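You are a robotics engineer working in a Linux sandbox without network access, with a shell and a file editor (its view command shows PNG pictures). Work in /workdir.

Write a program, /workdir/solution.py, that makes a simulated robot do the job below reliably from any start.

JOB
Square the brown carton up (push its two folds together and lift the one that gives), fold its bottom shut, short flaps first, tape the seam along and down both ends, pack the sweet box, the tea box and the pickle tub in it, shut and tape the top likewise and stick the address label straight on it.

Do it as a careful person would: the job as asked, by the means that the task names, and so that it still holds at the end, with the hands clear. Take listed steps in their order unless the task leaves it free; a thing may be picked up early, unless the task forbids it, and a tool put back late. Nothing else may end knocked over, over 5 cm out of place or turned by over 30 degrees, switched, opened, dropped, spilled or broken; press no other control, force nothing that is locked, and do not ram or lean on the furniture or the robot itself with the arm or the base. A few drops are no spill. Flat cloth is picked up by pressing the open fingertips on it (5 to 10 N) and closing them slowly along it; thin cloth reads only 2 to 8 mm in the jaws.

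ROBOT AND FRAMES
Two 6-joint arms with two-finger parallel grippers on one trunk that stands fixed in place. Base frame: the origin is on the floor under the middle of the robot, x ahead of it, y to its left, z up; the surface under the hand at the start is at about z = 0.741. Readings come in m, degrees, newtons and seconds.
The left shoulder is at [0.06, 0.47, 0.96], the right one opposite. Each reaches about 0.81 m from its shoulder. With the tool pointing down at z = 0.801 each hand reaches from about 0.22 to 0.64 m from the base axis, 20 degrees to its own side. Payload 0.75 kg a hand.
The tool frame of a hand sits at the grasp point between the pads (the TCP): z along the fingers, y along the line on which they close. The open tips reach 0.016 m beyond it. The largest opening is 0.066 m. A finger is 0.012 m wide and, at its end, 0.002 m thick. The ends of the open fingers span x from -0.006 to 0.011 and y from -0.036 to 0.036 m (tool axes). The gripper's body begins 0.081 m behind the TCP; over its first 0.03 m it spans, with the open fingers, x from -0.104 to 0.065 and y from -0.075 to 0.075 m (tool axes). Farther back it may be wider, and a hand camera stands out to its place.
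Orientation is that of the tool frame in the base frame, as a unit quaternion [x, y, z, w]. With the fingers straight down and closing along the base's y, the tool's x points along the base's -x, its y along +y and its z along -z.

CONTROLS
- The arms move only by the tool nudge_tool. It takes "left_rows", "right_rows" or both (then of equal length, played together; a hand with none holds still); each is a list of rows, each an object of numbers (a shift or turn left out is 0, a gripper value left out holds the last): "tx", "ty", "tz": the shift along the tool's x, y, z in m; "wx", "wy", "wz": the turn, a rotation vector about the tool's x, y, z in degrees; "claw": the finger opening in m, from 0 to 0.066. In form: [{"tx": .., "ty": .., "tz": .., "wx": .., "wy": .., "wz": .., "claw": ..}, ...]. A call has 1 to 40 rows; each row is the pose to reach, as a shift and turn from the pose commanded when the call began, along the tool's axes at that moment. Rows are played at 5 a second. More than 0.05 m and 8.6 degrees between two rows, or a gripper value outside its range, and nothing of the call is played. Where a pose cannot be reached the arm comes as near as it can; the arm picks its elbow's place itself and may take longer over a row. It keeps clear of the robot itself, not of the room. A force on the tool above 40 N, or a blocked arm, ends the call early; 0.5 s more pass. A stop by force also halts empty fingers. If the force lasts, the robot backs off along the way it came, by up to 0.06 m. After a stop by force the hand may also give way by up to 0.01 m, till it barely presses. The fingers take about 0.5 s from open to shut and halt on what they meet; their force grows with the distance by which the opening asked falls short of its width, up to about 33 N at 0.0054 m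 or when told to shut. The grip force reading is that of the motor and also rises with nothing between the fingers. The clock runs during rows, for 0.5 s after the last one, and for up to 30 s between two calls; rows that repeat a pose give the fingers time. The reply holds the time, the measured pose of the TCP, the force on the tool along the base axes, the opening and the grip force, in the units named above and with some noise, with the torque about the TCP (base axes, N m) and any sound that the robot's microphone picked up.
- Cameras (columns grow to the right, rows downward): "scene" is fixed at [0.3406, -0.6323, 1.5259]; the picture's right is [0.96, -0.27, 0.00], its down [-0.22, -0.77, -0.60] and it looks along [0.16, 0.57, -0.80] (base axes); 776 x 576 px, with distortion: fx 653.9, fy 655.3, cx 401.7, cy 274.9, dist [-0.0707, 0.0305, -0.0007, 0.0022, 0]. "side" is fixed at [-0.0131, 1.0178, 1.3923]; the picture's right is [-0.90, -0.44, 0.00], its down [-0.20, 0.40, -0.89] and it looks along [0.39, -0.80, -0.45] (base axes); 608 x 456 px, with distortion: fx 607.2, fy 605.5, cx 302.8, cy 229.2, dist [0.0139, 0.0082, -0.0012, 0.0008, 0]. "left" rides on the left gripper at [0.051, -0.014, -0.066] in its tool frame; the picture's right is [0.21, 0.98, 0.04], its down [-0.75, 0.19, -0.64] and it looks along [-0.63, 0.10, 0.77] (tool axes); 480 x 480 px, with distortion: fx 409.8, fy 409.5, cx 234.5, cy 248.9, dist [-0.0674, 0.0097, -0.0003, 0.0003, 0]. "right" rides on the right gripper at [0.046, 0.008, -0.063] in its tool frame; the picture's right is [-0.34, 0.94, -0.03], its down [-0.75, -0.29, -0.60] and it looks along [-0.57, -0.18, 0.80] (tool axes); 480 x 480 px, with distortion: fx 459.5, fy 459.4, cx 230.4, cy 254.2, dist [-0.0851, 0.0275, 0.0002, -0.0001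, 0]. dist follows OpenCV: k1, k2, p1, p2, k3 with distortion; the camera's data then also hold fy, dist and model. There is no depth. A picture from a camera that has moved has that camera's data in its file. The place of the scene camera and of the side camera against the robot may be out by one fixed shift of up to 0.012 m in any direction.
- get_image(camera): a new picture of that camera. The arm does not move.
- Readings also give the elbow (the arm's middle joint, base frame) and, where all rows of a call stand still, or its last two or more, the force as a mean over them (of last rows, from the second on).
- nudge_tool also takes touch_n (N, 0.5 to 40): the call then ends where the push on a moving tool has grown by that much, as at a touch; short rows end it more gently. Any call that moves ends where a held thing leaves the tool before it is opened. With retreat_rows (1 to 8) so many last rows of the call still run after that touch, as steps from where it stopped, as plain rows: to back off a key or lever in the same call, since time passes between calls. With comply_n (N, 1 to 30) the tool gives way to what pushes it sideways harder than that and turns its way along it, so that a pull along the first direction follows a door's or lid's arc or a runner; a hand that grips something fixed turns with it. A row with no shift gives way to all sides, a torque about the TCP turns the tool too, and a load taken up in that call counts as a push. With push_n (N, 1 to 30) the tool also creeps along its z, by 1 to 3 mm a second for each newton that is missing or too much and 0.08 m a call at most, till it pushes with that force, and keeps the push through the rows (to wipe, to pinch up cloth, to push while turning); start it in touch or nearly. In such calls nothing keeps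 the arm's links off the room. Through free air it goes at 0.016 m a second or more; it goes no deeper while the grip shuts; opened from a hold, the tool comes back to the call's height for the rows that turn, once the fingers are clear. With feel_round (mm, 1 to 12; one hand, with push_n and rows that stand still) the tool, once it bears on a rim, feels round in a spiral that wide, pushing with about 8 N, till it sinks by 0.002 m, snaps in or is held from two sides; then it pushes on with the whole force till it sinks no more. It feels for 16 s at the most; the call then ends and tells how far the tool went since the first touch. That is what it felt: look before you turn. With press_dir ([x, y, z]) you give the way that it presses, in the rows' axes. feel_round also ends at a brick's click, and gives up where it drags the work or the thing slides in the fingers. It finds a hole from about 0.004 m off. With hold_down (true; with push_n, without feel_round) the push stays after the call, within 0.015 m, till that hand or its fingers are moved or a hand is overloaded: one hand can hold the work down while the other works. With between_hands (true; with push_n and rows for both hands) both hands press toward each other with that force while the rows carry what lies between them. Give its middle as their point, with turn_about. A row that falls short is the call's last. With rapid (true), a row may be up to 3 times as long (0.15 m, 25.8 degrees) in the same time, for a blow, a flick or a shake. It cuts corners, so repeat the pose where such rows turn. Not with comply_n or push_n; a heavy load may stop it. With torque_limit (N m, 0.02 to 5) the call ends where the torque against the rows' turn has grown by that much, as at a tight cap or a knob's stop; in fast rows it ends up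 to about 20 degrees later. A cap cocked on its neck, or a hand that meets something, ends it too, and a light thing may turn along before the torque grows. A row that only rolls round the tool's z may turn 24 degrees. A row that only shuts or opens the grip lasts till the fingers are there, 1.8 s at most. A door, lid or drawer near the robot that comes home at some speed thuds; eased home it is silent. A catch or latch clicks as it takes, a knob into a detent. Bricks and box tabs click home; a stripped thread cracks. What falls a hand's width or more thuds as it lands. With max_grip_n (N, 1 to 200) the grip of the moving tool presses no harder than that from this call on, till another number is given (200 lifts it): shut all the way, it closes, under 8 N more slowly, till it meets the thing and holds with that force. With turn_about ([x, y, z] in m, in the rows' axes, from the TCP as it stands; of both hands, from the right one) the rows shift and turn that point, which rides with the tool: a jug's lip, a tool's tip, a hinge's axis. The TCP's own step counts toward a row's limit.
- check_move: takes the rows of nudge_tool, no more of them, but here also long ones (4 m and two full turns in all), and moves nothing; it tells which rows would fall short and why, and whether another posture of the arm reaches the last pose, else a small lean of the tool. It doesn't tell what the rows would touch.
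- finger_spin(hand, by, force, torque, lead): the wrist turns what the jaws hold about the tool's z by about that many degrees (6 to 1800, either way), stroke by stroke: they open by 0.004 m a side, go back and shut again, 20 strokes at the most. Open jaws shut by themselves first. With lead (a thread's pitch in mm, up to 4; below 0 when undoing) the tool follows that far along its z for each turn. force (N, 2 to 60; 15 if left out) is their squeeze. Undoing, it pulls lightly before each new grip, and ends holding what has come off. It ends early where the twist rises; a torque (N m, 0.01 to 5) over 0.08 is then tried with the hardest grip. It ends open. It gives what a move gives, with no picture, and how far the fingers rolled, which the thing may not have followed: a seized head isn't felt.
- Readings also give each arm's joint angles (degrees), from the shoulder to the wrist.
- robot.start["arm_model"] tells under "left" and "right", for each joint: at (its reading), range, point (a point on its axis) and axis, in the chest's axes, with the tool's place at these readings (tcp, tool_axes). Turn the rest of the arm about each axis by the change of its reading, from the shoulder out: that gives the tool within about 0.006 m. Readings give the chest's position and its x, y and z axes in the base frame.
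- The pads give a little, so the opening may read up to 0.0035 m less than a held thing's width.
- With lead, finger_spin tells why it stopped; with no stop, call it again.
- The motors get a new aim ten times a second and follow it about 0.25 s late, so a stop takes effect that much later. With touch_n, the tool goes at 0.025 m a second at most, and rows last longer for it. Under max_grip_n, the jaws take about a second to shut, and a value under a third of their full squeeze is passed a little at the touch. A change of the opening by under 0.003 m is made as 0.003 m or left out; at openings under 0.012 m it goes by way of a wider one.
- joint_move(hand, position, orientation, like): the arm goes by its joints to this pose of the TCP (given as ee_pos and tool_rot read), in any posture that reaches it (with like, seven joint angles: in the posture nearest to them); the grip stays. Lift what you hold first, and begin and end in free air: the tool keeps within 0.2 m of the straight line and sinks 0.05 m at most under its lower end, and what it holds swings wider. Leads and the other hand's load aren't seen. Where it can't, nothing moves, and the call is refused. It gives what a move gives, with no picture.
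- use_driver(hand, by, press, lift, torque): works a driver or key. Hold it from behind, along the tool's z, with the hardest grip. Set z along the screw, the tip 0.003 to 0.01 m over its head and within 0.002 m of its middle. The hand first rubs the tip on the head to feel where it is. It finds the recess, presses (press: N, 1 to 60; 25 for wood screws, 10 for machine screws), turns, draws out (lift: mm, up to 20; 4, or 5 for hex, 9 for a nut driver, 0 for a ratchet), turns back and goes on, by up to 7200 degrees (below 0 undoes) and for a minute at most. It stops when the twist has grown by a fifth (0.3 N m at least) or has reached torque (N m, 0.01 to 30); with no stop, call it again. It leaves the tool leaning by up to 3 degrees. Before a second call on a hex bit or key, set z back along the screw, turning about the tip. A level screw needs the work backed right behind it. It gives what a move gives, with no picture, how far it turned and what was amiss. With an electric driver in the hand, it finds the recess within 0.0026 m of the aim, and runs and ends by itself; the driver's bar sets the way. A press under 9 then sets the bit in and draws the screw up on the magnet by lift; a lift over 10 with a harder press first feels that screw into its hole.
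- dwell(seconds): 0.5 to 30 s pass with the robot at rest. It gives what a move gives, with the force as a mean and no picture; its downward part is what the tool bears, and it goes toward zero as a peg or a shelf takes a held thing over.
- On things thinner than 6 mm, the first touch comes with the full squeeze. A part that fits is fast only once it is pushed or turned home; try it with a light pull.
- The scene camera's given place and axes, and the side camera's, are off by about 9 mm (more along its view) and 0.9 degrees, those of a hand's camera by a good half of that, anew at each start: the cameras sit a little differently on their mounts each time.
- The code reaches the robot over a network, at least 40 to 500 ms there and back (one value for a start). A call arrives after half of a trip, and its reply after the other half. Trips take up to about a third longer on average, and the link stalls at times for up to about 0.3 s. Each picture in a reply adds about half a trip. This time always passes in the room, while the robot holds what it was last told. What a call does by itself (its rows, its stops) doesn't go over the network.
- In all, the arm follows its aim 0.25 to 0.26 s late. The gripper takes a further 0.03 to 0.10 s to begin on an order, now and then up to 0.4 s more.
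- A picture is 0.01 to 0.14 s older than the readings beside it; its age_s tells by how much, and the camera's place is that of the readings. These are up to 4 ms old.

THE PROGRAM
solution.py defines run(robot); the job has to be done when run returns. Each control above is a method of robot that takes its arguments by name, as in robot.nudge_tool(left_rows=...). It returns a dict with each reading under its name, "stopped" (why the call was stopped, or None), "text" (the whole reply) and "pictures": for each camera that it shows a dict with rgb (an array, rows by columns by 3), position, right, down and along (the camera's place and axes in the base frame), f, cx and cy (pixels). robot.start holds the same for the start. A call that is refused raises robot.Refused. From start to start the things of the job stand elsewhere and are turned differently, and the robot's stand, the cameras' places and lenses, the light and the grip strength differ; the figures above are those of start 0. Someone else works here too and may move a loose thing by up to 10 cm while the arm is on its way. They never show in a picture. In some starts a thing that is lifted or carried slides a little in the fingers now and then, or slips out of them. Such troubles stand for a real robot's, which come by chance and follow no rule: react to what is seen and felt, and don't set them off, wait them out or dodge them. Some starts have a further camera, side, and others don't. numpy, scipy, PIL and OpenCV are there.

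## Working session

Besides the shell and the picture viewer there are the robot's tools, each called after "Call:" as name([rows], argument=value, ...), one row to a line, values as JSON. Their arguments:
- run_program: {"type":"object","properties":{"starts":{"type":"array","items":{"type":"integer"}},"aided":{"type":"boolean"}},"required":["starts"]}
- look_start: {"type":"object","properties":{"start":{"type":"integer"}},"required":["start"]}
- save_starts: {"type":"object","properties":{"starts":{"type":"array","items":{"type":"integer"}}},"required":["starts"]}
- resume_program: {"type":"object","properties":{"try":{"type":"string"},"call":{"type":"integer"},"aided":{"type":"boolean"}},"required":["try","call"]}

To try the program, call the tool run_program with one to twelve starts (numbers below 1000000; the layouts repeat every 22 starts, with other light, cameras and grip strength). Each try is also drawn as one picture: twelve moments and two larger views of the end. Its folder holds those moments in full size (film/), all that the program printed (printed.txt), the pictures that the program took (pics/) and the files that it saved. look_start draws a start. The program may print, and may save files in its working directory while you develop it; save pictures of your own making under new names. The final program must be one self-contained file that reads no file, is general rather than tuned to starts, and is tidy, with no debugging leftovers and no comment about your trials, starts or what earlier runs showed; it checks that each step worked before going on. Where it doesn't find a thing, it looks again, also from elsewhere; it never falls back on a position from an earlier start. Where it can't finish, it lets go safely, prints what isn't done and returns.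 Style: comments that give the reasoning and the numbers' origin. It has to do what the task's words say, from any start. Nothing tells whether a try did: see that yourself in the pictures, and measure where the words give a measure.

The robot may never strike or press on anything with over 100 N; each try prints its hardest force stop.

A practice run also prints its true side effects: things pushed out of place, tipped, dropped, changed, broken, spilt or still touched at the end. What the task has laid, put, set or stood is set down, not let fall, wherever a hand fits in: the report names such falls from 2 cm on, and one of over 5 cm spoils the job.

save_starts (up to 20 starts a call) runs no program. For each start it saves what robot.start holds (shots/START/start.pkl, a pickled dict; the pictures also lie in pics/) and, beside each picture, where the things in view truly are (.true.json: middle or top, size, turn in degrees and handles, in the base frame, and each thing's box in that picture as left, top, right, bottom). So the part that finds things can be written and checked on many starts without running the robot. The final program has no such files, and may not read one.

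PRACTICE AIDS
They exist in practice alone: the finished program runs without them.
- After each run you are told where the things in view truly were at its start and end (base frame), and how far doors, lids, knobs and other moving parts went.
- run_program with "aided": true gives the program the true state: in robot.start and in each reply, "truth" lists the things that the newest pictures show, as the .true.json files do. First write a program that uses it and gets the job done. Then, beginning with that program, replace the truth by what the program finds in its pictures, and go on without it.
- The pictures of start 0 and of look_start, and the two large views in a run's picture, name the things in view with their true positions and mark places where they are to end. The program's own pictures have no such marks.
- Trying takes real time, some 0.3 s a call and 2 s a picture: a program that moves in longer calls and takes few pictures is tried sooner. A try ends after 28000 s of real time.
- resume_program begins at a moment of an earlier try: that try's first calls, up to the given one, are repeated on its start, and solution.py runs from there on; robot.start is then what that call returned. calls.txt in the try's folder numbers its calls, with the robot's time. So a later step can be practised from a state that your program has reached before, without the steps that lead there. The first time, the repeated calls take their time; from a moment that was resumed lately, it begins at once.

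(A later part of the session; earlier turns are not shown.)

Call:
run_program(starts=[412,413,414,415,416,417,418,419,420,421,422,423])

```text
start 412: the program ran to its end; ended at 1099 s after 693 calls; force stops 0; side effects: none; picture: runs/107_start412/film.png
truly, at the start (base frame, m): brown carton middle [0.504, -0.144, 0.734], turned -103.0 degrees; sweet box middle [0.345, 0.173, 0.75], turned -94.0 degrees; brown carton inside top [0.461, -0.134, 0.811], turned -103.0 degrees; tea box middle [0.336, 0.026, 0.752], turned -63.0 degrees; pickle tub middle [0.407, 0.035, 0.752], turned 170.0 degrees; address label middle [0.514, 0.153, 0.808], turned -80.0 degrees; brown carton back bottom flap middle [0.384, -0.27, 0.743], turned to 0.0 degrees (shut 90.0, open 0.0); brown carton right bottom flap middle [0.381, -0.3, 0.737], turned to -0.0 degrees (shut 90.0, open 0.0); brown carton front bottom flap middle [0.418, -0.124, 0.734], turned to 0.0 degrees (shut 90.0, open 0.0); brown carton back wall middle [0.471, -0.29, 0.743], turned to 178.0 degrees (shut 90.0, open 0.0); brown carton left bottom flap middle [0.428, -0.095, 0.741], turned to 0.0 degrees (shut 90.0, open 0.0); brown carton right wall middle [0.464, -0.319, 0.737], turned to 2.0 degrees (shut 90.0, open 0.0); brown carton left wall middle [0.511, -0.114, 0.741], turned to 2.0 degrees (shut 90.0, open 0.0); brown carton back top flap middle [0.557, -0.31, 0.743], turned to 0.0 degrees (shut 90.0, open 0.0); brown carton right top flap middle [0.547, -0.338, 0.737], turned to -0.0 degrees (shut 90.0, open 0.0); label feeder middle [0.539, 0.158, 0.77], turned -80.0 degrees
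truly, at the end (base frame, m): brown carton middle [0.376, -0.113, 0.785], turned 154.0 degrees; sweet box middle [0.463, -0.084, 0.757], turned -114.0 degrees; brown carton inside top [0.409, -0.044, 0.74], turned 154.0 degrees; tea box middle [0.334, -0.031, 0.759], turned -117.0 degrees; pickle tub middle [0.393, -0.072, 0.756], turned 166.0 degrees; address label middle [0.423, -0.015, 0.837], turned -115.0 degrees; roti cloth middle [0.373, 0.451, 0.751], its own corners [[0.369, 0.494, 0.733], [0.408, 0.437, 0.733], [0.328, 0.37, 0.735], [0.324, 0.487, 0.763]], 17% lying open
truly, parts that move: brown carton back bottom flap turns from 90 (shut) to 0 (open) degrees: 0 at the start, -19.4 to 90.6 on the way, 90 at the end; brown carton right bottom flap turns from 90 (shut) to 0 (open) degrees: -0 at the start, -0 to 102.7 on the way, 89.7 at the end; brown carton front bottom flap turns from 90 (shut) to 0 (open) degrees: 0 at the start, -1 to 90.4 on the way, 90 at the end; brown carton back wall turns from 90 (shut) to 0 (open) degrees: 178 at the start, 45 to 178 on the way, 91.5 at the end; brown carton left bottom flap turns from 90 (shut) to 0 (open) degrees: 0 at the start, -0.7 to 116.4 on the way, 89.7 at the end; brown carton right wall turns from 90 (shut) to 0 (open) degrees: 2 at the start, 2 to 135 on the way, 88.5 at the end; brown carton left wall turns from 90 (shut) to 0 (open) degrees: 2 at the start, 2 to 135 on the way, 88.5 at the end; brown carton back top flap turns from 90 (shut) to 0 (open) degrees: 0 at the start, -89.8 to 90.4 on the way, 90.3 at the end
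Trouble with taping the bottom: the right arm finds no room for its move
The carton is packed, taped and labelled.

start 413: the program ran to its end; ended at 1023 s after 618 calls; force stops 0; side effects: none; picture: runs/107_start413/film.png
truly, at the start (base frame, m): brown carton middle [0.452, -0.067, 0.74], turned -89.0 degrees; sweet box middle [0.442, 0.296, 0.755], turned -154.0 degrees; brown carton inside top [0.407, -0.068, 0.816], turned -89.0 degrees; tea box middle [0.465, 0.159, 0.757], turned -175.0 degrees; pickle tub middle [0.319, 0.185, 0.761], turned -138.0 degrees; address label middle [0.585, 0.188, 0.813], turned -82.0 degrees; brown carton left bottom flap middle [0.367, -0.038, 0.746], turned to 0.0 degrees (shut 90.0, open 0.0); brown carton front bottom flap middle [0.363, -0.069, 0.74], turned to 0.0 degrees (shut 90.0, open 0.0); brown carton back bottom flap middle [0.365, -0.218, 0.749], turned to 0.0 degrees (shut 90.0, open 0.0); brown carton left wall middle [0.452, -0.037, 0.746], turned to 2.0 degrees (shut 90.0, open 0.0); brown carton right bottom flap middle [0.369, -0.249, 0.742], turned to -0.0 degrees (shut 90.0, open 0.0); brown carton back wall middle [0.454, -0.217, 0.749], turned to 178.0 degrees (shut 90.0, open 0.0); brown carton right wall middle [0.454, -0.248, 0.742], turned to 2.0 degrees (shut 90.0, open 0.0); label feeder middle [0.611, 0.192, 0.775], turned -82.0 degrees; brown carton left top flap middle [0.537, -0.036, 0.746], turned to 0.0 degrees (shut 90.0, open 0.0); brown carton front top flap middle [0.541, -0.066, 0.74], turned to 0.0 degrees (shut 90.0, open 0.0)
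truly, at the end (base frame, m): brown carton middle [0.379, -0.114, 0.79], turned 154.0 degrees; sweet box middle [0.468, -0.081, 0.762], turned -115.0 degrees; brown carton inside top [0.412, -0.045, 0.746], turned 154.0 degrees; tea box middle [0.332, -0.04, 0.764], turned 66.0 degrees; pickle tub middle [0.395, -0.078, 0.764], turned -103.0 degrees; address label middle [0.428, -0.017, 0.843], turned -115.0 degrees
truly, parts that move: brown carton left bottom flap turns from 90 (shut) to 0 (open) degrees: 0 at the start, -0.4 to 116.2 on the way, 89.7 at the end; brown carton front bottom flap turns from 90 (shut) to 0 (open) degrees: 0 at the start, -0.9 to 90.4 on the way, 90 at the end; brown carton back bottom flap turns from 90 (shut) to 0 (open) degrees: 0 at the start, -25.1 to 90.8 on the way, 90 at the end; brown carton left wall turns from 90 (shut) to 0 (open) degrees: 2 at the start, 2 to 135 on the way, 88.2 at the end; brown carton right bottom flap turns from 90 (shut) to 0 (open) degrees: -0 at the start, -0 to 102.4 on the way, 89.7 at the end; brown carton back wall turns from 90 (shut) to 0 (open) degrees: 178 at the start, 45 to 178 on the way, 91.8 at the end; brown carton right wall turns from 90 (shut) to 0 (open) degrees: 2 at the start, 2 to 135 on the way, 88.2 at the end; brown carton left top flap turns from 90 (shut) to 0 (open) degrees: 0 at the start, -1.4 to 106.3 on the way, 90 at the end
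The carton is packed, taped and labelled.

start 414: the program ran to its end; ended at 1098 s after 604 calls; force stops 0; side effects: none; picture: runs/107_start414/film.png
truly, at the start (base frame, m): brown carton middle [0.46, -0.062, 0.735], turned -84.0 degrees; sweet box middle [0.465, 0.119, 0.751], turned 128.0 degrees; brown carton inside top [0.416, -0.067, 0.812], turned -84.0 degrees; tea box middle [0.392, 0.31, 0.753], turned -70.0 degrees; pickle tub middle [0.324, 0.171, 0.755], turned -152.0 degrees; address label middle [0.587, 0.162, 0.809], turned -79.0 degrees; label feeder middle [0.612, 0.167, 0.771], turned -79.0 degrees; brown carton left bottom flap middle [0.372, -0.041, 0.742], turned to 0.0 degrees (shut 90.0, open 0.0); brown carton front bottom flap middle [0.372, -0.071, 0.735], turned to 0.0 degrees (shut 90.0, open 0.0); brown carton left wall middle [0.457, -0.032, 0.742], turned to 2.0 degrees (shut 90.0, open 0.0); brown carton left top flap middle [0.541, -0.024, 0.742], turned to 0.0 degrees (shut 90.0, open 0.0); brown carton back bottom flap middle [0.387, -0.22, 0.744], turned to 0.0 degrees (shut 90.0, open 0.0); brown carton front top flap middle [0.548, -0.053, 0.735], turned to 0.0 degrees (shut 90.0, open 0.0); brown carton right bottom flap middle [0.394, -0.25, 0.738], turned to -0.0 degrees (shut 90.0, open 0.0); brown carton back wall middle [0.475, -0.211, 0.744], turned to 178.0 degrees (shut 90.0, open 0.0); roti cloth middle [0.5, 0.528, 0.752], its own corners [[0.507, 0.571, 0.734], [0.53, 0.505, 0.734], [0.434, 0.461, 0.736], [0.462, 0.575, 0.764]], 17% lying open
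truly, at the end (base frame, m): brown carton middle [0.368, -0.111, 0.786], turned 157.0 degrees; sweet box middle [0.456, -0.078, 0.759], turned 70.0 degrees; brown carton inside top [0.398, -0.041, 0.741], turned 157.0 degrees; tea box middle [0.32, -0.036, 0.761], turned -112.0 degrees; pickle tub middle [0.383, -0.069, 0.758], turned 132.0 degrees; address label middle [0.414, -0.01, 0.838], turned -113.0 degrees; red tape gun middle [0.452, -0.409, 0.762], turned 58.0 degrees
truly, parts that move: brown carton left bottom flap turns from 90 (shut) to 0 (open) degrees: 0 at the start, -0.2 to 116.7 on the way, 89.7 at the end; brown carton front bottom flap turns from 90 (shut) to 0 (open) degrees: 0 at the start, -1.3 to 90.4 on the way, 90 at the end; brown carton left wall turns from 90 (shut) to 0 (open) degrees: 2 at the start, 2 to 135 on the way, 90.3 at the end; brown carton left top flap turns from 90 (shut) to 0 (open) degrees: 0 at the start, -2.3 to 104.8 on the way, 90 at the end; brown carton back bottom flap turns from 90 (shut) to 0 (open) degrees: 0 at the start, -13.6 to 90.5 on the way, 90 at the end; brown carton front top flap turns from 90 (shut) to 0 (open) degrees: 0 at the start, -87.7 to 90.4 on the way, 90.2 at the end; brown carton right bottom flap turns from 90 (shut) to 0 (open) degrees: -0 at the start, -0.1 to 104.4 on the way, 89.7 at the end; brown carton back wall turns from 90 (shut) to 0 (open) degrees: 178 at the start, 45 to 178 on the way, 89.7 at the end
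The carton is packed, taped and labelled.

start 415: the program ran to its end; ended at 1152 s after 611 calls; force stops 0; side effects: none; picture: runs/107_start415/film.png
truly, at the start (base frame, m): brown carton middle [0.456, -0.063, 0.734], turned -60.0 degrees; sweet box middle [0.429, 0.203, 0.752], turned 83.0 degrees; brown carton inside top [0.417, -0.085, 0.811], turned -60.0 degrees; tea box middle [0.333, 0.299, 0.754], turned 93.0 degrees; pickle tub middle [0.31, 0.132, 0.755], turned -151.0 degrees; address label middle [0.572, 0.173, 0.808], turned -80.0 degrees; brown carton left bottom flap middle [0.367, -0.079, 0.741], turned to 0.0 degrees (shut 90.0, open 0.0); brown carton front bottom flap middle [0.379, -0.107, 0.734], turned to 0.0 degrees (shut 90.0, open 0.0); brown carton left wall middle [0.44, -0.037, 0.741], turned to 2.0 degrees (shut 90.0, open 0.0); brown carton back bottom flap middle [0.453, -0.237, 0.743], turned to 0.0 degrees (shut 90.0, open 0.0); brown carton right bottom flap middle [0.472, -0.261, 0.737], turned to -0.0 degrees (shut 90.0, open 0.0); brown carton back wall middle [0.53, -0.193, 0.743], turned to 178.0 degrees (shut 90.0, open 0.0); brown carton left top flap middle [0.514, 0.006, 0.741], turned to 0.0 degrees (shut 90.0, open 0.0); brown carton front top flap middle [0.532, -0.018, 0.734], turned to 0.0 degrees (shut 90.0, open 0.0); brown carton right wall middle [0.546, -0.219, 0.737], turned to 2.0 degrees (shut 90.0, open 0.0); brown carton back top flap middle [0.607, -0.148, 0.743], turned to 0.0 degrees (shut 90.0, open 0.0)
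truly, at the end (base frame, m): sweet box middle [0.475, -0.084, 0.759], turned 67.0 degrees; brown carton inside top [0.421, -0.038, 0.74], turned 154.0 degrees; tea box middle [0.339, -0.027, 0.761], turned 67.0 degrees; pickle tub middle [0.402, -0.074, 0.758], turned 145.0 degrees; address label middle [0.435, -0.01, 0.837], turned -115.0 degrees; roti cloth middle [0.426, 0.519, 0.751], its own corners [[0.424, 0.563, 0.733], [0.46, 0.503, 0.733], [0.376, 0.441, 0.735], [0.379, 0.558, 0.763]], 17% lying open
truly, parts that move: brown carton left bottom flap turns from 90 (shut) to 0 (open) degrees: 0 at the start, -0.8 to 116.3 on the way, 89.7 at the end; brown carton front bottom flap turns from 90 (shut) to 0 (open) degrees: 0 at the start, -1.6 to 90.4 on the way, 90 at the end; brown carton left wall turns from 90 (shut) to 0 (open) degrees: 2 at the start, 2 to 135 on the way, 88.2 at the end; brown carton back bottom flap turns from 90 (shut) to 0 (open) degrees: 0 at the start, -22.5 to 90.8 on the way, 90 at the end; brown carton right bottom flap turns from 90 (shut) to 0 (open) degrees: -0 at the start, -0 to 101.8 on the way, 89.7 at the end; brown carton back wall turns from 90 (shut) to 0 (open) degrees: 178 at the start, 45 to 178 on the way, 91.8 at the end; brown carton left top flap turns from 90 (shut) to 0 (open) degrees: 0 at the start, -1.4 to 104 on the way, 90 at the end; brown carton front top flap turns from 90 (shut) to 0 (open) degrees: 0 at the start, -88.8 to 90.4 on the way, 90.2 at the end
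The carton is packed, taped and labelled.

start 416: the program ran to its end; ended at 1202 s after 657 calls; force stops 0; side effects: none; picture: runs/107_start416/film.png
truly, at the start (base frame, m): brown carton middle [0.361, -0.283, 0.733], turned -121.0 degrees; sweet box middle [0.32, -0.027, 0.748], turned 55.0 degrees; brown carton inside top [0.323, -0.26, 0.809], turned -121.0 degrees; tea box middle [0.398, -0.07, 0.75], turned -12.0 degrees; pickle tub middle [0.434, 0.127, 0.751], turned -97.0 degrees; address label middle [0.55, -0.024, 0.806], turned -84.0 degrees; brown carton back wall middle [0.283, -0.411, 0.742], turned to 178.0 degrees (shut 90.0, open 0.0); label feeder middle [0.575, -0.021, 0.768], turned -84.0 degrees; brown carton back bottom flap middle [0.207, -0.365, 0.742], turned to 0.0 degrees (shut 90.0, open 0.0); brown carton left wall middle [0.376, -0.257, 0.739], turned to 2.0 degrees (shut 90.0, open 0.0); brown carton back top flap middle [0.359, -0.457, 0.742], turned to 0.0 degrees (shut 90.0, open 0.0); brown carton front bottom flap middle [0.285, -0.237, 0.733], turned to 0.0 degrees (shut 90.0, open 0.0); brown carton left bottom flap middle [0.304, -0.213, 0.739], turned to 0.0 degrees (shut 90.0, open 0.0); brown carton front top flap middle [0.437, -0.329, 0.733], turned to 0.0 degrees (shut 90.0, open 0.0); brown carton left top flap middle [0.449, -0.301, 0.739], turned to 0.0 degrees (shut 90.0, open 0.0); red tape gun middle [0.37, -0.64, 0.76], turned 4.0 degrees
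truly, at the end (base frame, m): brown carton middle [0.32, -0.188, 0.783], turned 137.0 degrees; sweet box middle [0.412, -0.183, 0.755], turned 47.0 degrees; tea box middle [0.301, -0.105, 0.757], turned -129.0 degrees; pickle tub middle [0.346, -0.155, 0.754], turned -148.0 degrees; address label middle [0.394, -0.109, 0.836], turned -133.0 degrees; brown carton front top flap middle [0.346, -0.16, 0.834], turned to 90.2 degrees (shut 90.0, open 0.0); brown carton left top flap middle [0.421, -0.178, 0.83], turned to 90.0 degrees (shut 90.0, open 0.0)
truly, parts that move: brown carton back wall turns from 90 (shut) to 0 (open) degrees: 178 at the start, 45 to 178 on the way, 91.3 at the end; brown carton back bottom flap turns from 90 (shut) to 0 (open) degrees: 0 at the start, -29.4 to 90.7 on the way, 90 at the end; brown carton left wall turns from 90 (shut) to 0 (open) degrees: 2 at the start, 2 to 135 on the way, 88.7 at the end; brown carton back top flap turns from 90 (shut) to 0 (open) degrees: 0 at the start, -85 to 91 on the way, 90.3 at the end; brown carton front bottom flap turns from 90 (shut) to 0 (open) degrees: 0 at the start, -0.6 to 90.4 on the way, 90 at the end; brown carton left bottom flap turns from 90 (shut) to 0 (open) degrees: 0 at the start, -0.9 to 116.4 on the way, 89.7 at the end; brown carton front top flap turns from 90 (shut) to 0 (open) degrees: 0 at the start, -87.8 to 90.4 on the way, 90.2 at the end; brown carton left top flap turns from 90 (shut) to 0 (open) degrees: 0 at the start, -1.5 to 105.8 on the way, 90 at the end
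The carton is packed, taped and labelled.

start 417: the program ran to its end; ended at 1257 s after 705 calls; force stops 0; side effects: none; picture: runs/107_start417/film.png
truly, at the start (base frame, m): brown carton middle [0.412, -0.101, 0.74], turned -104.0 degrees; sweet box middle [0.361, 0.136, 0.755], turned 71.0 degrees; brown carton inside top [0.368, -0.09, 0.817], turned -104.0 degrees; tea box middle [0.436, 0.068, 0.757], turned -66.0 degrees; pickle tub middle [0.507, 0.195, 0.759], turned 113.0 degrees; address label middle [0.586, 0.118, 0.813], turned -104.0 degrees; brown carton front bottom flap middle [0.326, -0.079, 0.74], turned to 0.0 degrees (shut 90.0, open 0.0); brown carton back bottom flap middle [0.288, -0.224, 0.749], turned to 0.0 degrees (shut 90.0, open 0.0); brown carton left bottom flap middle [0.337, -0.05, 0.747], turned to 0.0 degrees (shut 90.0, open 0.0); brown carton back wall middle [0.374, -0.246, 0.749], turned to 178.0 degrees (shut 90.0, open 0.0); brown carton left wall middle [0.419, -0.071, 0.747], turned to 2.0 degrees (shut 90.0, open 0.0); brown carton left top flap middle [0.501, -0.093, 0.747], turned to 0.0 degrees (shut 90.0, open 0.0); brown carton front top flap middle [0.498, -0.123, 0.74], turned to 0.0 degrees (shut 90.0, open 0.0); brown carton back top flap middle [0.46, -0.268, 0.749], turned to 0.0 degrees (shut 90.0, open 0.0); label feeder middle [0.612, 0.111, 0.776], turned -104.0 degrees; red tape gun middle [0.347, -0.479, 0.767], turned 13.0 degrees
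truly, at the end (base frame, m): sweet box middle [0.455, -0.079, 0.762], turned 68.0 degrees; brown carton inside top [0.402, -0.041, 0.746], turned 156.0 degrees; tea box middle [0.322, -0.04, 0.764], turned -108.0 degrees; pickle tub middle [0.385, -0.075, 0.762], turned 62.0 degrees; address label middle [0.417, -0.011, 0.843], turned -112.0 degrees; red tape gun middle [0.342, -0.465, 0.767], turned 22.0 degrees
truly, parts that move: brown carton front bottom flap turns from 90 (shut) to 0 (open) degrees: 0 at the start, -1 to 90.4 on the way, 90 at the end; brown carton back bottom flap turns from 90 (shut) to 0 (open) degrees: 0 at the start, -14.6 to 90.9 on the way, 90 at the end; brown carton left bottom flap turns from 90 (shut) to 0 (open) degrees: 0 at the start, -0.2 to 116.3 on the way, 89.7 at the end; brown carton back wall turns from 90 (shut) to 0 (open) degrees: 178 at the start, 45 to 178 on the way, 91.5 at the end; brown carton left wall turns from 90 (shut) to 0 (open) degrees: 2 at the start, 2 to 135 on the way, 88.5 at the end; brown carton left top flap turns from 90 (shut) to 0 (open) degrees: 0 at the start, -3.2 to 105.9 on the way, 90 at the end; brown carton front top flap turns from 90 (shut) to 0 (open) degrees: 0 at the start, -88.4 to 90.4 on the way, 90.2 at the end; brown carton back top flap turns from 90 (shut) to 0 (open) degrees: 0 at the start, -88.7 to 90.9 on the way, 90.3 at the end
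The carton is packed, taped and labelled.

start 418: the program ran to its end; ended at 1192 s after 623 calls; force stops 0; side effects: none; picture: runs/107_start418/film.png
truly, at the start (base frame, m): brown carton middle [0.477, -0.1, 0.743], turned -93.0 degrees; sweet box middle [0.367, 0.255, 0.76], turned -28.0 degrees; brown carton inside top [0.432, -0.098, 0.82], turned -93.0 degrees; tea box middle [0.37, 0.083, 0.762], turned 177.0 degrees; pickle tub middle [0.48, 0.294, 0.761], turned -135.0 degrees; address label middle [0.605, 0.148, 0.816], turned -93.0 degrees; brown carton left bottom flap middle [0.394, -0.066, 0.75], turned to 0.0 degrees (shut 90.0, open 0.0); brown carton front bottom flap middle [0.388, -0.096, 0.743], turned to 0.0 degrees (shut 90.0, open 0.0); brown carton left wall middle [0.478, -0.07, 0.75], turned to 2.0 degrees (shut 90.0, open 0.0); brown carton back bottom flap middle [0.38, -0.245, 0.752], turned to 0.0 degrees (shut 90.0, open 0.0); brown carton right bottom flap middle [0.383, -0.276, 0.746], turned to -0.0 degrees (shut 90.0, open 0.0); brown carton back wall middle [0.469, -0.25, 0.752], turned to 178.0 degrees (shut 90.0, open 0.0); brown carton left top flap middle [0.563, -0.075, 0.75], turned to 0.0 degrees (shut 90.0, open 0.0); brown carton front top flap middle [0.566, -0.105, 0.743], turned to 0.0 degrees (shut 90.0, open 0.0); brown carton right wall middle [0.467, -0.28, 0.746], turned to 2.0 degrees (shut 90.0, open 0.0); label feeder middle [0.631, 0.147, 0.779], turned -93.0 degrees
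truly, at the end (base frame, m): sweet box middle [0.483, -0.085, 0.767], turned -117.0 degrees; brown carton inside top [0.426, -0.039, 0.749], turned 155.0 degrees; tea box middle [0.347, -0.037, 0.769], turned -109.0 degrees; pickle tub middle [0.416, -0.063, 0.765], turned -160.0 degrees; address label middle [0.441, -0.01, 0.846], turned -114.0 degrees; red tape gun middle [0.481, -0.491, 0.77], turned 20.0 degrees
truly, parts that move: brown carton left bottom flap turns from 90 (shut) to 0 (open) degrees: 0 at the start, -0.3 to 116.2 on the way, 89.7 at the end; brown carton front bottom flap turns from 90 (shut) to 0 (open) degrees: 0 at the start, -1.5 to 90.4 on the way, 90 at the end; brown carton left wall turns from 90 (shut) to 0 (open) degrees: 2 at the start, 2 to 135 on the way, 89.2 at the end; brown carton back bottom flap turns from 90 (shut) to 0 (open) degrees: 0 at the start, -24.2 to 91 on the way, 90 at the end; brown carton right bottom flap turns from 90 (shut) to 0 (open) degrees: -0 at the start, -0 to 102.6 on the way, 89.7 at the end; brown carton back wall turns from 90 (shut) to 0 (open) degrees: 178 at the start, 45 to 178 on the way, 90.8 at the end; brown carton left top flap turns from 90 (shut) to 0 (open) degrees: 0 at the start, -1.4 to 104.9 on the way, 90 at the end; brown carton front top flap turns from 90 (shut) to 0 (open) degrees: 0 at the start, -89.9 to 90.4 on the way, 90.2 at the end
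The carton is packed, taped and labelled.

start 419: the program ran to its end; ended at 1161 s after 611 calls; force stops 0; side effects: none; picture: runs/107_start419/film.png
truly, at the start (base frame, m): brown carton middle [0.397, -0.095, 0.746], turned -72.0 degrees; sweet box middle [0.304, 0.261, 0.762], turned -81.0 degrees; brown carton inside top [0.354, -0.108, 0.823], turned -72.0 degrees; tea box middle [0.324, 0.076, 0.764], turned 108.0 degrees; pickle tub middle [0.422, 0.242, 0.765], turned -98.0 degrees; address label middle [0.512, 0.143, 0.82], turned -92.0 degrees; brown carton left bottom flap middle [0.307, -0.092, 0.753], turned to 0.0 degrees (shut 90.0, open 0.0); brown carton front bottom flap middle [0.312, -0.122, 0.746], turned to 0.0 degrees (shut 90.0, open 0.0); brown carton left wall middle [0.388, -0.066, 0.753], turned to 2.0 degrees (shut 90.0, open 0.0); label feeder middle [0.538, 0.142, 0.782], turned -92.0 degrees; brown carton left top flap middle [0.469, -0.041, 0.753], turned to 0.0 degrees (shut 90.0, open 0.0); brown carton back bottom flap middle [0.357, -0.265, 0.756], turned to 0.0 degrees (shut 90.0, open 0.0); brown carton front top flap middle [0.482, -0.068, 0.746], turned to 0.0 degrees (shut 90.0, open 0.0); brown carton back wall middle [0.442, -0.238, 0.756], turned to 178.0 degrees (shut 90.0, open 0.0); brown carton right bottom flap middle [0.37, -0.292, 0.749], turned to -0.0 degrees (shut 90.0, open 0.0); brown carton right wall middle [0.451, -0.267, 0.749], turned to 2.0 degrees (shut 90.0, open 0.0)
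truly, at the end (base frame, m): brown carton middle [0.361, -0.121, 0.797], turned 153.0 degrees; sweet box middle [0.449, -0.092, 0.769], turned 64.0 degrees; brown carton inside top [0.395, -0.052, 0.752], turned 153.0 degrees; tea box middle [0.32, -0.038, 0.771], turned 62.0 degrees; pickle tub middle [0.377, -0.087, 0.768], turned -139.0 degrees; address label middle [0.41, -0.025, 0.85], turned -117.0 degrees; roti cloth middle [0.35, 0.481, 0.763], its own corners [[0.352, 0.525, 0.745], [0.383, 0.463, 0.745], [0.294, 0.407, 0.747], [0.306, 0.524, 0.775]], 17% lying open
truly, parts that move: brown carton left bottom flap turns from 90 (shut) to 0 (open) degrees: 0 at the start, 0 to 115.7 on the way, 89.7 at the end; brown carton front bottom flap turns from 90 (shut) to 0 (open) degrees: 0 at the start, -1.2 to 90.4 on the way, 90 at the end; brown carton left wall turns from 90 (shut) to 0 (open) degrees: 2 at the start, 2 to 135 on the way, 87.6 at the end; brown carton left top flap turns from 90 (shut) to 0 (open) degrees: 0 at the start, -1.4 to 104.5 on the way, 90 at the end; brown carton back bottom flap turns from 90 (shut) to 0 (open) degrees: 0 at the start, -22.8 to 90.8 on the way, 90 at the end; brown carton front top flap turns from 90 (shut) to 0 (open) degrees: 0 at the start, -89.4 to 90.4 on the way, 90.2 at the end; brown carton back wall turns from 90 (shut) to 0 (open) degrees: 178 at the start, 45 to 178 on the way, 92.4 at the end; brown carton right bottom flap turns from 90 (shut) to 0 (open) degrees: -0 at the start, -0 to 103.9 on the way, 89.7 at the end
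The carton is packed, taped and labelled.

start 420: the program ran to its end; ended at 1158 s after 664 calls; force stops 0; side effects: none; picture: runs/107_start420/film.png
truly, at the start (base frame, m): brown carton middle [0.401, -0.193, 0.748], turned -75.0 degrees; sweet box middle [0.331, -0.009, 0.765], turned 146.0 degrees; brown carton inside top [0.358, -0.204, 0.824], turned -75.0 degrees; tea box middle [0.418, 0.049, 0.767], turned -93.0 degrees; pickle tub middle [0.377, 0.201, 0.766], turned 176.0 degrees; address label middle [0.532, 0.028, 0.821], turned -98.0 degrees; brown carton back wall middle [0.439, -0.338, 0.757], turned to 178.0 degrees (shut 90.0, open 0.0); brown carton back top flap middle [0.525, -0.315, 0.757], turned to 0.0 degrees (shut 90.0, open 0.0); brown carton right wall middle [0.447, -0.367, 0.75], turned to 2.0 degrees (shut 90.0, open 0.0); brown carton right top flap middle [0.529, -0.345, 0.75], turned to -0.0 degrees (shut 90.0, open 0.0); brown carton back bottom flap middle [0.353, -0.36, 0.757], turned to 0.0 degrees (shut 90.0, open 0.0); brown carton right bottom flap middle [0.365, -0.388, 0.75], turned to -0.0 degrees (shut 90.0, open 0.0); brown carton front top flap middle [0.487, -0.17, 0.748], turned to 0.0 degrees (shut 90.0, open 0.0); brown carton left wall middle [0.394, -0.164, 0.754], turned to 2.0 degrees (shut 90.0, open 0.0); brown carton left top flap middle [0.476, -0.142, 0.754], turned to 0.0 degrees (shut 90.0, open 0.0); brown carton front bottom flap middle [0.315, -0.215, 0.748], turned to 0.0 degrees (shut 90.0, open 0.0)
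truly, at the end (base frame, m): brown carton middle [0.351, -0.162, 0.798], turned 146.0 degrees; sweet box middle [0.446, -0.151, 0.772], turned 58.0 degrees; tea box middle [0.319, -0.075, 0.774], turned -121.0 degrees; pickle tub middle [0.378, -0.122, 0.77], turned 165.0 degrees; address label middle [0.415, -0.071, 0.851], turned -123.0 degrees; roti cloth middle [0.431, 0.421, 0.765], its own corners [[0.432, 0.465, 0.747], [0.464, 0.404, 0.747], [0.376, 0.346, 0.749], [0.386, 0.463, 0.777]], 17% lying open; brown carton front top flap middle [0.372, -0.13, 0.849], turned to 90.2 degrees (shut 90.0, open 0.0)
truly, parts that move: brown carton back wall turns from 90 (shut) to 0 (open) degrees: 178 at the start, 45 to 178 on the way, 91.4 at the end; brown carton back top flap turns from 90 (shut) to 0 (open) degrees: 0 at the start, -90.4 to 90.7 on the way, 90.3 at the end; brown carton right wall turns from 90 (shut) to 0 (open) degrees: 2 at the start, 2 to 135 on the way, 88.6 at the end; brown carton right top flap turns from 90 (shut) to 0 (open) degrees: -0 at the start, -0.3 to 115.5 on the way, 90 at the end; brown carton back bottom flap turns from 90 (shut) to 0 (open) degrees: 0 at the start, -22.4 to 91 on the way, 90 at the end; brown carton right bottom flap turns from 90 (shut) to 0 (open) degrees: -0 at the start, -0 to 103.4 on the way, 89.7 at the end; brown carton front top flap turns from 90 (shut) to 0 (open) degrees: 0 at the start, -87 to 90.4 on the way, 90.2 at the end; brown carton left wall turns from 90 (shut) to 0 (open) degrees: 2 at the start, 2 to 135 on the way, 88.6 at the end
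The carton is packed, taped and labelled.

start 421: the program ran to its end; ended at 1249 s after 624 calls; force stops 0; side effects: none; picture: runs/107_start421/film.png
truly, at the start (base frame, m): brown carton middle [0.405, -0.103, 0.749], turned -92.0 degrees; sweet box middle [0.532, 0.273, 0.765], turned 119.0 degrees; brown carton inside top [0.36, -0.101, 0.825], turned -92.0 degrees; tea box middle [0.41, 0.282, 0.767], turned 162.0 degrees; pickle tub middle [0.332, 0.081, 0.769], turned -4.0 degrees; address label middle [0.646, 0.107, 0.822], turned -111.0 degrees; brown carton left bottom flap middle [0.321, -0.069, 0.755], turned to 0.0 degrees (shut 90.0, open 0.0); brown carton front bottom flap middle [0.316, -0.099, 0.749], turned to 0.0 degrees (shut 90.0, open 0.0); brown carton left wall middle [0.406, -0.072, 0.755], turned to 2.0 degrees (shut 90.0, open 0.0); brown carton back bottom flap middle [0.31, -0.249, 0.758], turned to 0.0 degrees (shut 90.0, open 0.0); brown carton back wall middle [0.399, -0.252, 0.758], turned to 178.0 degrees (shut 90.0, open 0.0); brown carton right bottom flap middle [0.313, -0.279, 0.751], turned to -0.0 degrees (shut 90.0, open 0.0); brown carton left top flap middle [0.491, -0.076, 0.755], turned to 0.0 degrees (shut 90.0, open 0.0); brown carton front top flap middle [0.493, -0.106, 0.749], turned to 0.0 degrees (shut 90.0, open 0.0); brown carton right wall middle [0.397, -0.283, 0.751], turned to 2.0 degrees (shut 90.0, open 0.0); brown carton back top flap middle [0.487, -0.256, 0.758], turned to 0.0 degrees (shut 90.0, open 0.0)
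truly, at the end (base frame, m): brown carton middle [0.366, -0.116, 0.799], turned 155.0 degrees; sweet box middle [0.454, -0.085, 0.772], turned 66.0 degrees; brown carton inside top [0.399, -0.047, 0.755], turned 155.0 degrees; tea box middle [0.319, -0.039, 0.774], turned 69.0 degrees; pickle tub middle [0.387, -0.069, 0.772], turned -71.0 degrees; address label middle [0.413, -0.018, 0.852], turned -114.0 degrees; red tape gun middle [0.444, -0.448, 0.776], turned 23.0 degrees
truly, parts that move: brown carton left bottom flap turns from 90 (shut) to 0 (open) degrees: 0 at the start, -0.6 to 116.2 on the way, 89.7 at the end; brown carton front bottom flap turns from 90 (shut) to 0 (open) degrees: 0 at the start, -1.2 to 90.3 on the way, 90 at the end; brown carton left wall turns from 90 (shut) to 0 (open) degrees: 2 at the start, 2 to 135 on the way, 87.5 at the end; brown carton back bottom flap turns from 90 (shut) to 0 (open) degrees: 0 at the start, -23.8 to 90.7 on the way, 90 at the end; brown carton back wall turns from 90 (shut) to 0 (open) degrees: 178 at the start, 45 to 178 on the way, 92.5 at the end; brown carton right bottom flap turns from 90 (shut) to 0 (open) degrees: -0 at the start, -0 to 102 on the way, 89.7 at the end; brown carton left top flap turns from 90 (shut) to 0 (open) degrees: 0 at the start, -1.5 to 106.8 on the way, 90 at the end; brown carton front top flap turns from 90 (shut) to 0 (open) degrees: 0 at the start, -89.4 to 90.4 on the way, 90.2 at the end
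The carton is packed, taped and labelled.

start 422: the program ran to its end; ended at 792 s after 446 calls; force stops 0; side effects: none; picture: runs/107_start422/film.png
truly, at the start (base frame, m): brown carton middle [0.538, -0.137, 0.746], turned -122.0 degrees; sweet box middle [0.375, 0.117, 0.762], turned -48.0 degrees; brown carton inside top [0.5, -0.113, 0.823], turned -122.0 degrees; tea box middle [0.613, 0.035, 0.764], turned 155.0 degrees; pickle tub middle [0.493, 0.08, 0.766], turned 138.0 degrees; address label middle [0.533, 0.231, 0.82], turned -112.0 degrees; brown carton back bottom flap middle [0.383, -0.217, 0.755], turned to 0.0 degrees (shut 90.0, open 0.0); brown carton right bottom flap middle [0.37, -0.245, 0.749], turned to -0.0 degrees (shut 90.0, open 0.0); brown carton front bottom flap middle [0.462, -0.09, 0.746], turned to 0.0 degrees (shut 90.0, open 0.0); brown carton left bottom flap middle [0.482, -0.066, 0.753], turned to 0.0 degrees (shut 90.0, open 0.0); brown carton back wall middle [0.458, -0.264, 0.755], turned to 178.0 degrees (shut 90.0, open 0.0); brown carton right wall middle [0.442, -0.29, 0.749], turned to 2.0 degrees (shut 90.0, open 0.0); brown carton left wall middle [0.554, -0.111, 0.753], turned to 2.0 degrees (shut 90.0, open 0.0); label feeder middle [0.557, 0.221, 0.782], turned -112.0 degrees; brown carton back top flap middle [0.534, -0.311, 0.755], turned to 0.0 degrees (shut 90.0, open 0.0); brown carton right top flap middle [0.514, -0.335, 0.749], turned to -0.0 degrees (shut 90.0, open 0.0)
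truly, at the end (base frame, m): brown carton middle [0.425, -0.058, 0.797], turned -175.0 degrees; sweet box middle [0.474, 0.011, 0.77], turned -87.0 degrees; brown carton inside top [0.419, 0.019, 0.752], turned -175.0 degrees; tea box middle [0.701, 0.029, 0.764], turned 153.0 degrees; pickle tub middle [0.392, 0.514, 0.766], turned -122.0 degrees; address label middle [0.533, 0.231, 0.82], turned -112.0 degrees; brown carton back top flap middle [0.407, 0.122, 0.875], turned to -44.6 degrees (shut 90.0, open 0.0)
truly, parts that move: brown carton back bottom flap turns from 90 (shut) to 0 (open) degrees: 0 at the start, -25.7 to 90.4 on the way, 90.2 at the end; brown carton right bottom flap turns from 90 (shut) to 0 (open) degrees: -0 at the start, -0 to 103.9 on the way, 89.9 at the end; brown carton front bottom flap turns from 90 (shut) to 0 (open) degrees: 0 at the start, -0.5 to 90.4 on the way, 90.2 at the end; brown carton left bottom flap turns from 90 (shut) to 0 (open) degrees: 0 at the start, -0.4 to 117 on the way, 89.9 at the end; brown carton back wall turns from 90 (shut) to 0 (open) degrees: 178 at the start, 45 to 178 on the way, 91.4 at the end; brown carton right wall turns from 90 (shut) to 0 (open) degrees: 2 at the start, 2 to 135 on the way, 88.6 at the end; brown carton left wall turns from 90 (shut) to 0 (open) degrees: 2 at the start, 2 to 135 on the way, 88.6 at the end; brown carton back top flap turns from 90 (shut) to 0 (open) degrees: 0 at the start, -88 to 6.8 on the way, -44.6 at the end
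Trouble with making room: the left arm finds no room for its move
Trouble with packing the tea box: the left arm finds no room for its move
Trouble with packing the tea box: the left arm finds no room for its move
Trouble with packing the tea box: the left arm finds no room for its move
Trouble with packing the tea box: the left arm finds no room for its move
Not done: packing the tea box, packing the pickle tub, setting it in place again, shutting the top, taping the top, sticking the label on

start 423: the program ran to its end; ended at 1237 s after 771 calls; force stops 0; side effects: none; picture: runs/107_start423/film.png
truly, at the start (base frame, m): brown carton middle [0.46, -0.073, 0.741], turned -63.0 degrees; sweet box middle [0.355, 0.15, 0.758], turned 68.0 degrees; brown carton inside top [0.42, -0.093, 0.818], turned -63.0 degrees; tea box middle [0.459, 0.303, 0.76], turned 101.0 degrees; pickle tub middle [0.37, 0.286, 0.76], turned 48.0 degrees; address label middle [0.635, 0.131, 0.815], turned -61.0 degrees; brown carton left bottom flap middle [0.371, -0.085, 0.748], turned to 0.0 degrees (shut 90.0, open 0.0); brown carton front bottom flap middle [0.381, -0.113, 0.741], turned to 0.0 degrees (shut 90.0, open 0.0); label feeder middle [0.658, 0.143, 0.777], turned -61.0 degrees; brown carton left wall middle [0.446, -0.046, 0.748], turned to 2.0 degrees (shut 90.0, open 0.0); brown carton left top flap middle [0.522, -0.007, 0.748], turned to 0.0 degrees (shut 90.0, open 0.0); roti cloth middle [0.501, 0.525, 0.758], its own corners [[0.505, 0.568, 0.74], [0.532, 0.505, 0.74], [0.44, 0.454, 0.742], [0.459, 0.57, 0.77]], 17% lying open; brown carton front top flap middle [0.539, -0.032, 0.741], turned to 0.0 degrees (shut 90.0, open 0.0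); brown carton back bottom flap middle [0.45, -0.247, 0.75], turned to 0.0 degrees (shut 90.0, open 0.0); brown carton back wall middle [0.529, -0.206, 0.75], turned to 178.0 degrees (shut 90.0, open 0.0); brown carton right bottom flap middle [0.467, -0.272, 0.744], turned to -0.0 degrees (shut 90.0, open 0.0)
truly, at the end (base frame, m): brown carton middle [0.39, -0.12, 0.792], turned 156.0 degrees; sweet box middle [0.482, -0.086, 0.767], turned 69.0 degrees; brown carton inside top [0.422, -0.049, 0.749], turned 156.0 degrees; tea box middle [0.341, -0.042, 0.769], turned 69.0 degrees; pickle tub middle [0.405, -0.089, 0.763], turned 70.0 degrees; address label middle [0.438, -0.021, 0.848], turned -113.0 degrees
truly, parts that move: brown carton left bottom flap turns from 90 (shut) to 0 (open) degrees: 0 at the start, 0 to 117.2 on the way, 89.6 at the end; brown carton front bottom flap turns from 90 (shut) to 0 (open) degrees: 0 at the start, -1 to 90.4 on the way, 88.5 at the end; brown carton left wall turns from 90 (shut) to 0 (open) degrees: 2 at the start, 2 to 135 on the way, 89.5 at the end; brown carton left top flap turns from 90 (shut) to 0 (open) degrees: 0 at the start, -1.5 to 106.4 on the way, 90 at the end; brown carton front top flap turns from 90 (shut) to 0 (open) degrees: 0 at the start, -97 to 90.3 on the way, 90.2 at the end; brown carton back bottom flap turns from 90 (shut) to 0 (open) degrees: 0 at the start, -24.1 to 90.8 on the way, 88.5 at the end; brown carton back wall turns from 90 (shut) to 0 (open) degrees: 178 at the start, 45 to 178 on the way, 90.5 at the end; brown carton right bottom flap turns from 90 (shut) to 0 (open) degrees: -0 at the start, -0 to 103.7 on the way, 89.5 at the end
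the tape gun slipped out of the hand; trying again
the pickle tub slipped out of the hand; trying again
the pickle tub slipped out of the hand; trying again
The carton is packed, taped and labelled.
```

```bash
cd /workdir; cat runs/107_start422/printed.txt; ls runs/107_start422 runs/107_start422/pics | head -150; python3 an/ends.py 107
```

```text
Trouble with making room: the left arm finds no room for its move
Trouble with packing the tea box: the left arm finds no room for its move
Trouble with packing the tea box: the left arm finds no room for its move
Trouble with packing the tea box: the left arm finds no room for its move
Trouble with packing the tea box: the left arm finds no room for its move
Not done: packing the tea box, packing the pickle tub, setting it in place again, shutting the top, taping the top, sticking the label on
runs/107_start422:
calls.txt
film
film.png
pics
printed.txt
solution.py

runs/107_start422/pics:
000_left.json
000_left.png
000_right.json
000_right.png
000_scene.json
000_scene.png
000_side.json
000_side.png
001_scene.json
001_scene.png
002_scene.json
002_scene.png
005_left.json
005_left.png
009_right.json
009_right.png
010_scene.json
010_scene.png
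013_right.json
013_right.png
017_right.json
017_right.png
021_right.json
021_right.png
024_right.json
024_right.png
028_right.json
028_right.png
032_right.json
032_right.png
035_right.json
035_right.png
036_scene.json
036_scene.png
039_left.json
039_left.png
044_left.json
044_left.png
048_left.json
048_left.png
052_left.json
052_left.png
057_left.json
057_left.png
060_left.json
060_left.png
061_scene.json
061_scene.png
066_left.json
066_left.png
070_left.json
070_left.png
074_left.json
074_left.png
075_scene.json
075_scene.png
079_left.json
079_left.png
083_left.json
083_left.png
099_scene.json
099_scene.png
103_left.json
103_left.png
107_left.json
107_left.png
111_left.json
111_left.png
112_scene.json
112_scene.png
119_left.json
119_left.png
122_right.json
122_right.png
123_scene.json
123_scene.png
124_scene.json
124_scene.png
127_left.json
127_left.png
128_scene.json
128_scene.png
131_left.json
131_left.png
134_left.json
134_left.png
150_scene.json
150_scene.png
163_right.json
163_right.png
164_scene.json
164_scene.png
184_left.json
184_left.png
187_right.json
187_right.png
188_scene.json
188_scene.png
215_left.json
215_left.png
216_scene.json
216_scene.png
221_left.json
221_left.png
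222_scene.json
222_scene.png
232_left.json
232_left.png
233_scene.json
233_scene.png
238_left.json
238_left.png
244_right.json
244_right.png
245_scene.json
245_scene.png
255_left.json
255_left.png
260_right.json
260_right.png
261_scene.json
261_scene.png
277_left.json
277_left.png
278_scene.json
278_scene.png
299_right.json
299_right.png
300_scene.json
300_scene.png
310_right.json
310_right.png
311_scene.json
311_scene.png
315_right.json
315_right.png
318_right.json
318_right.png
328_left.json
328_left.png
363_right.json
11
```

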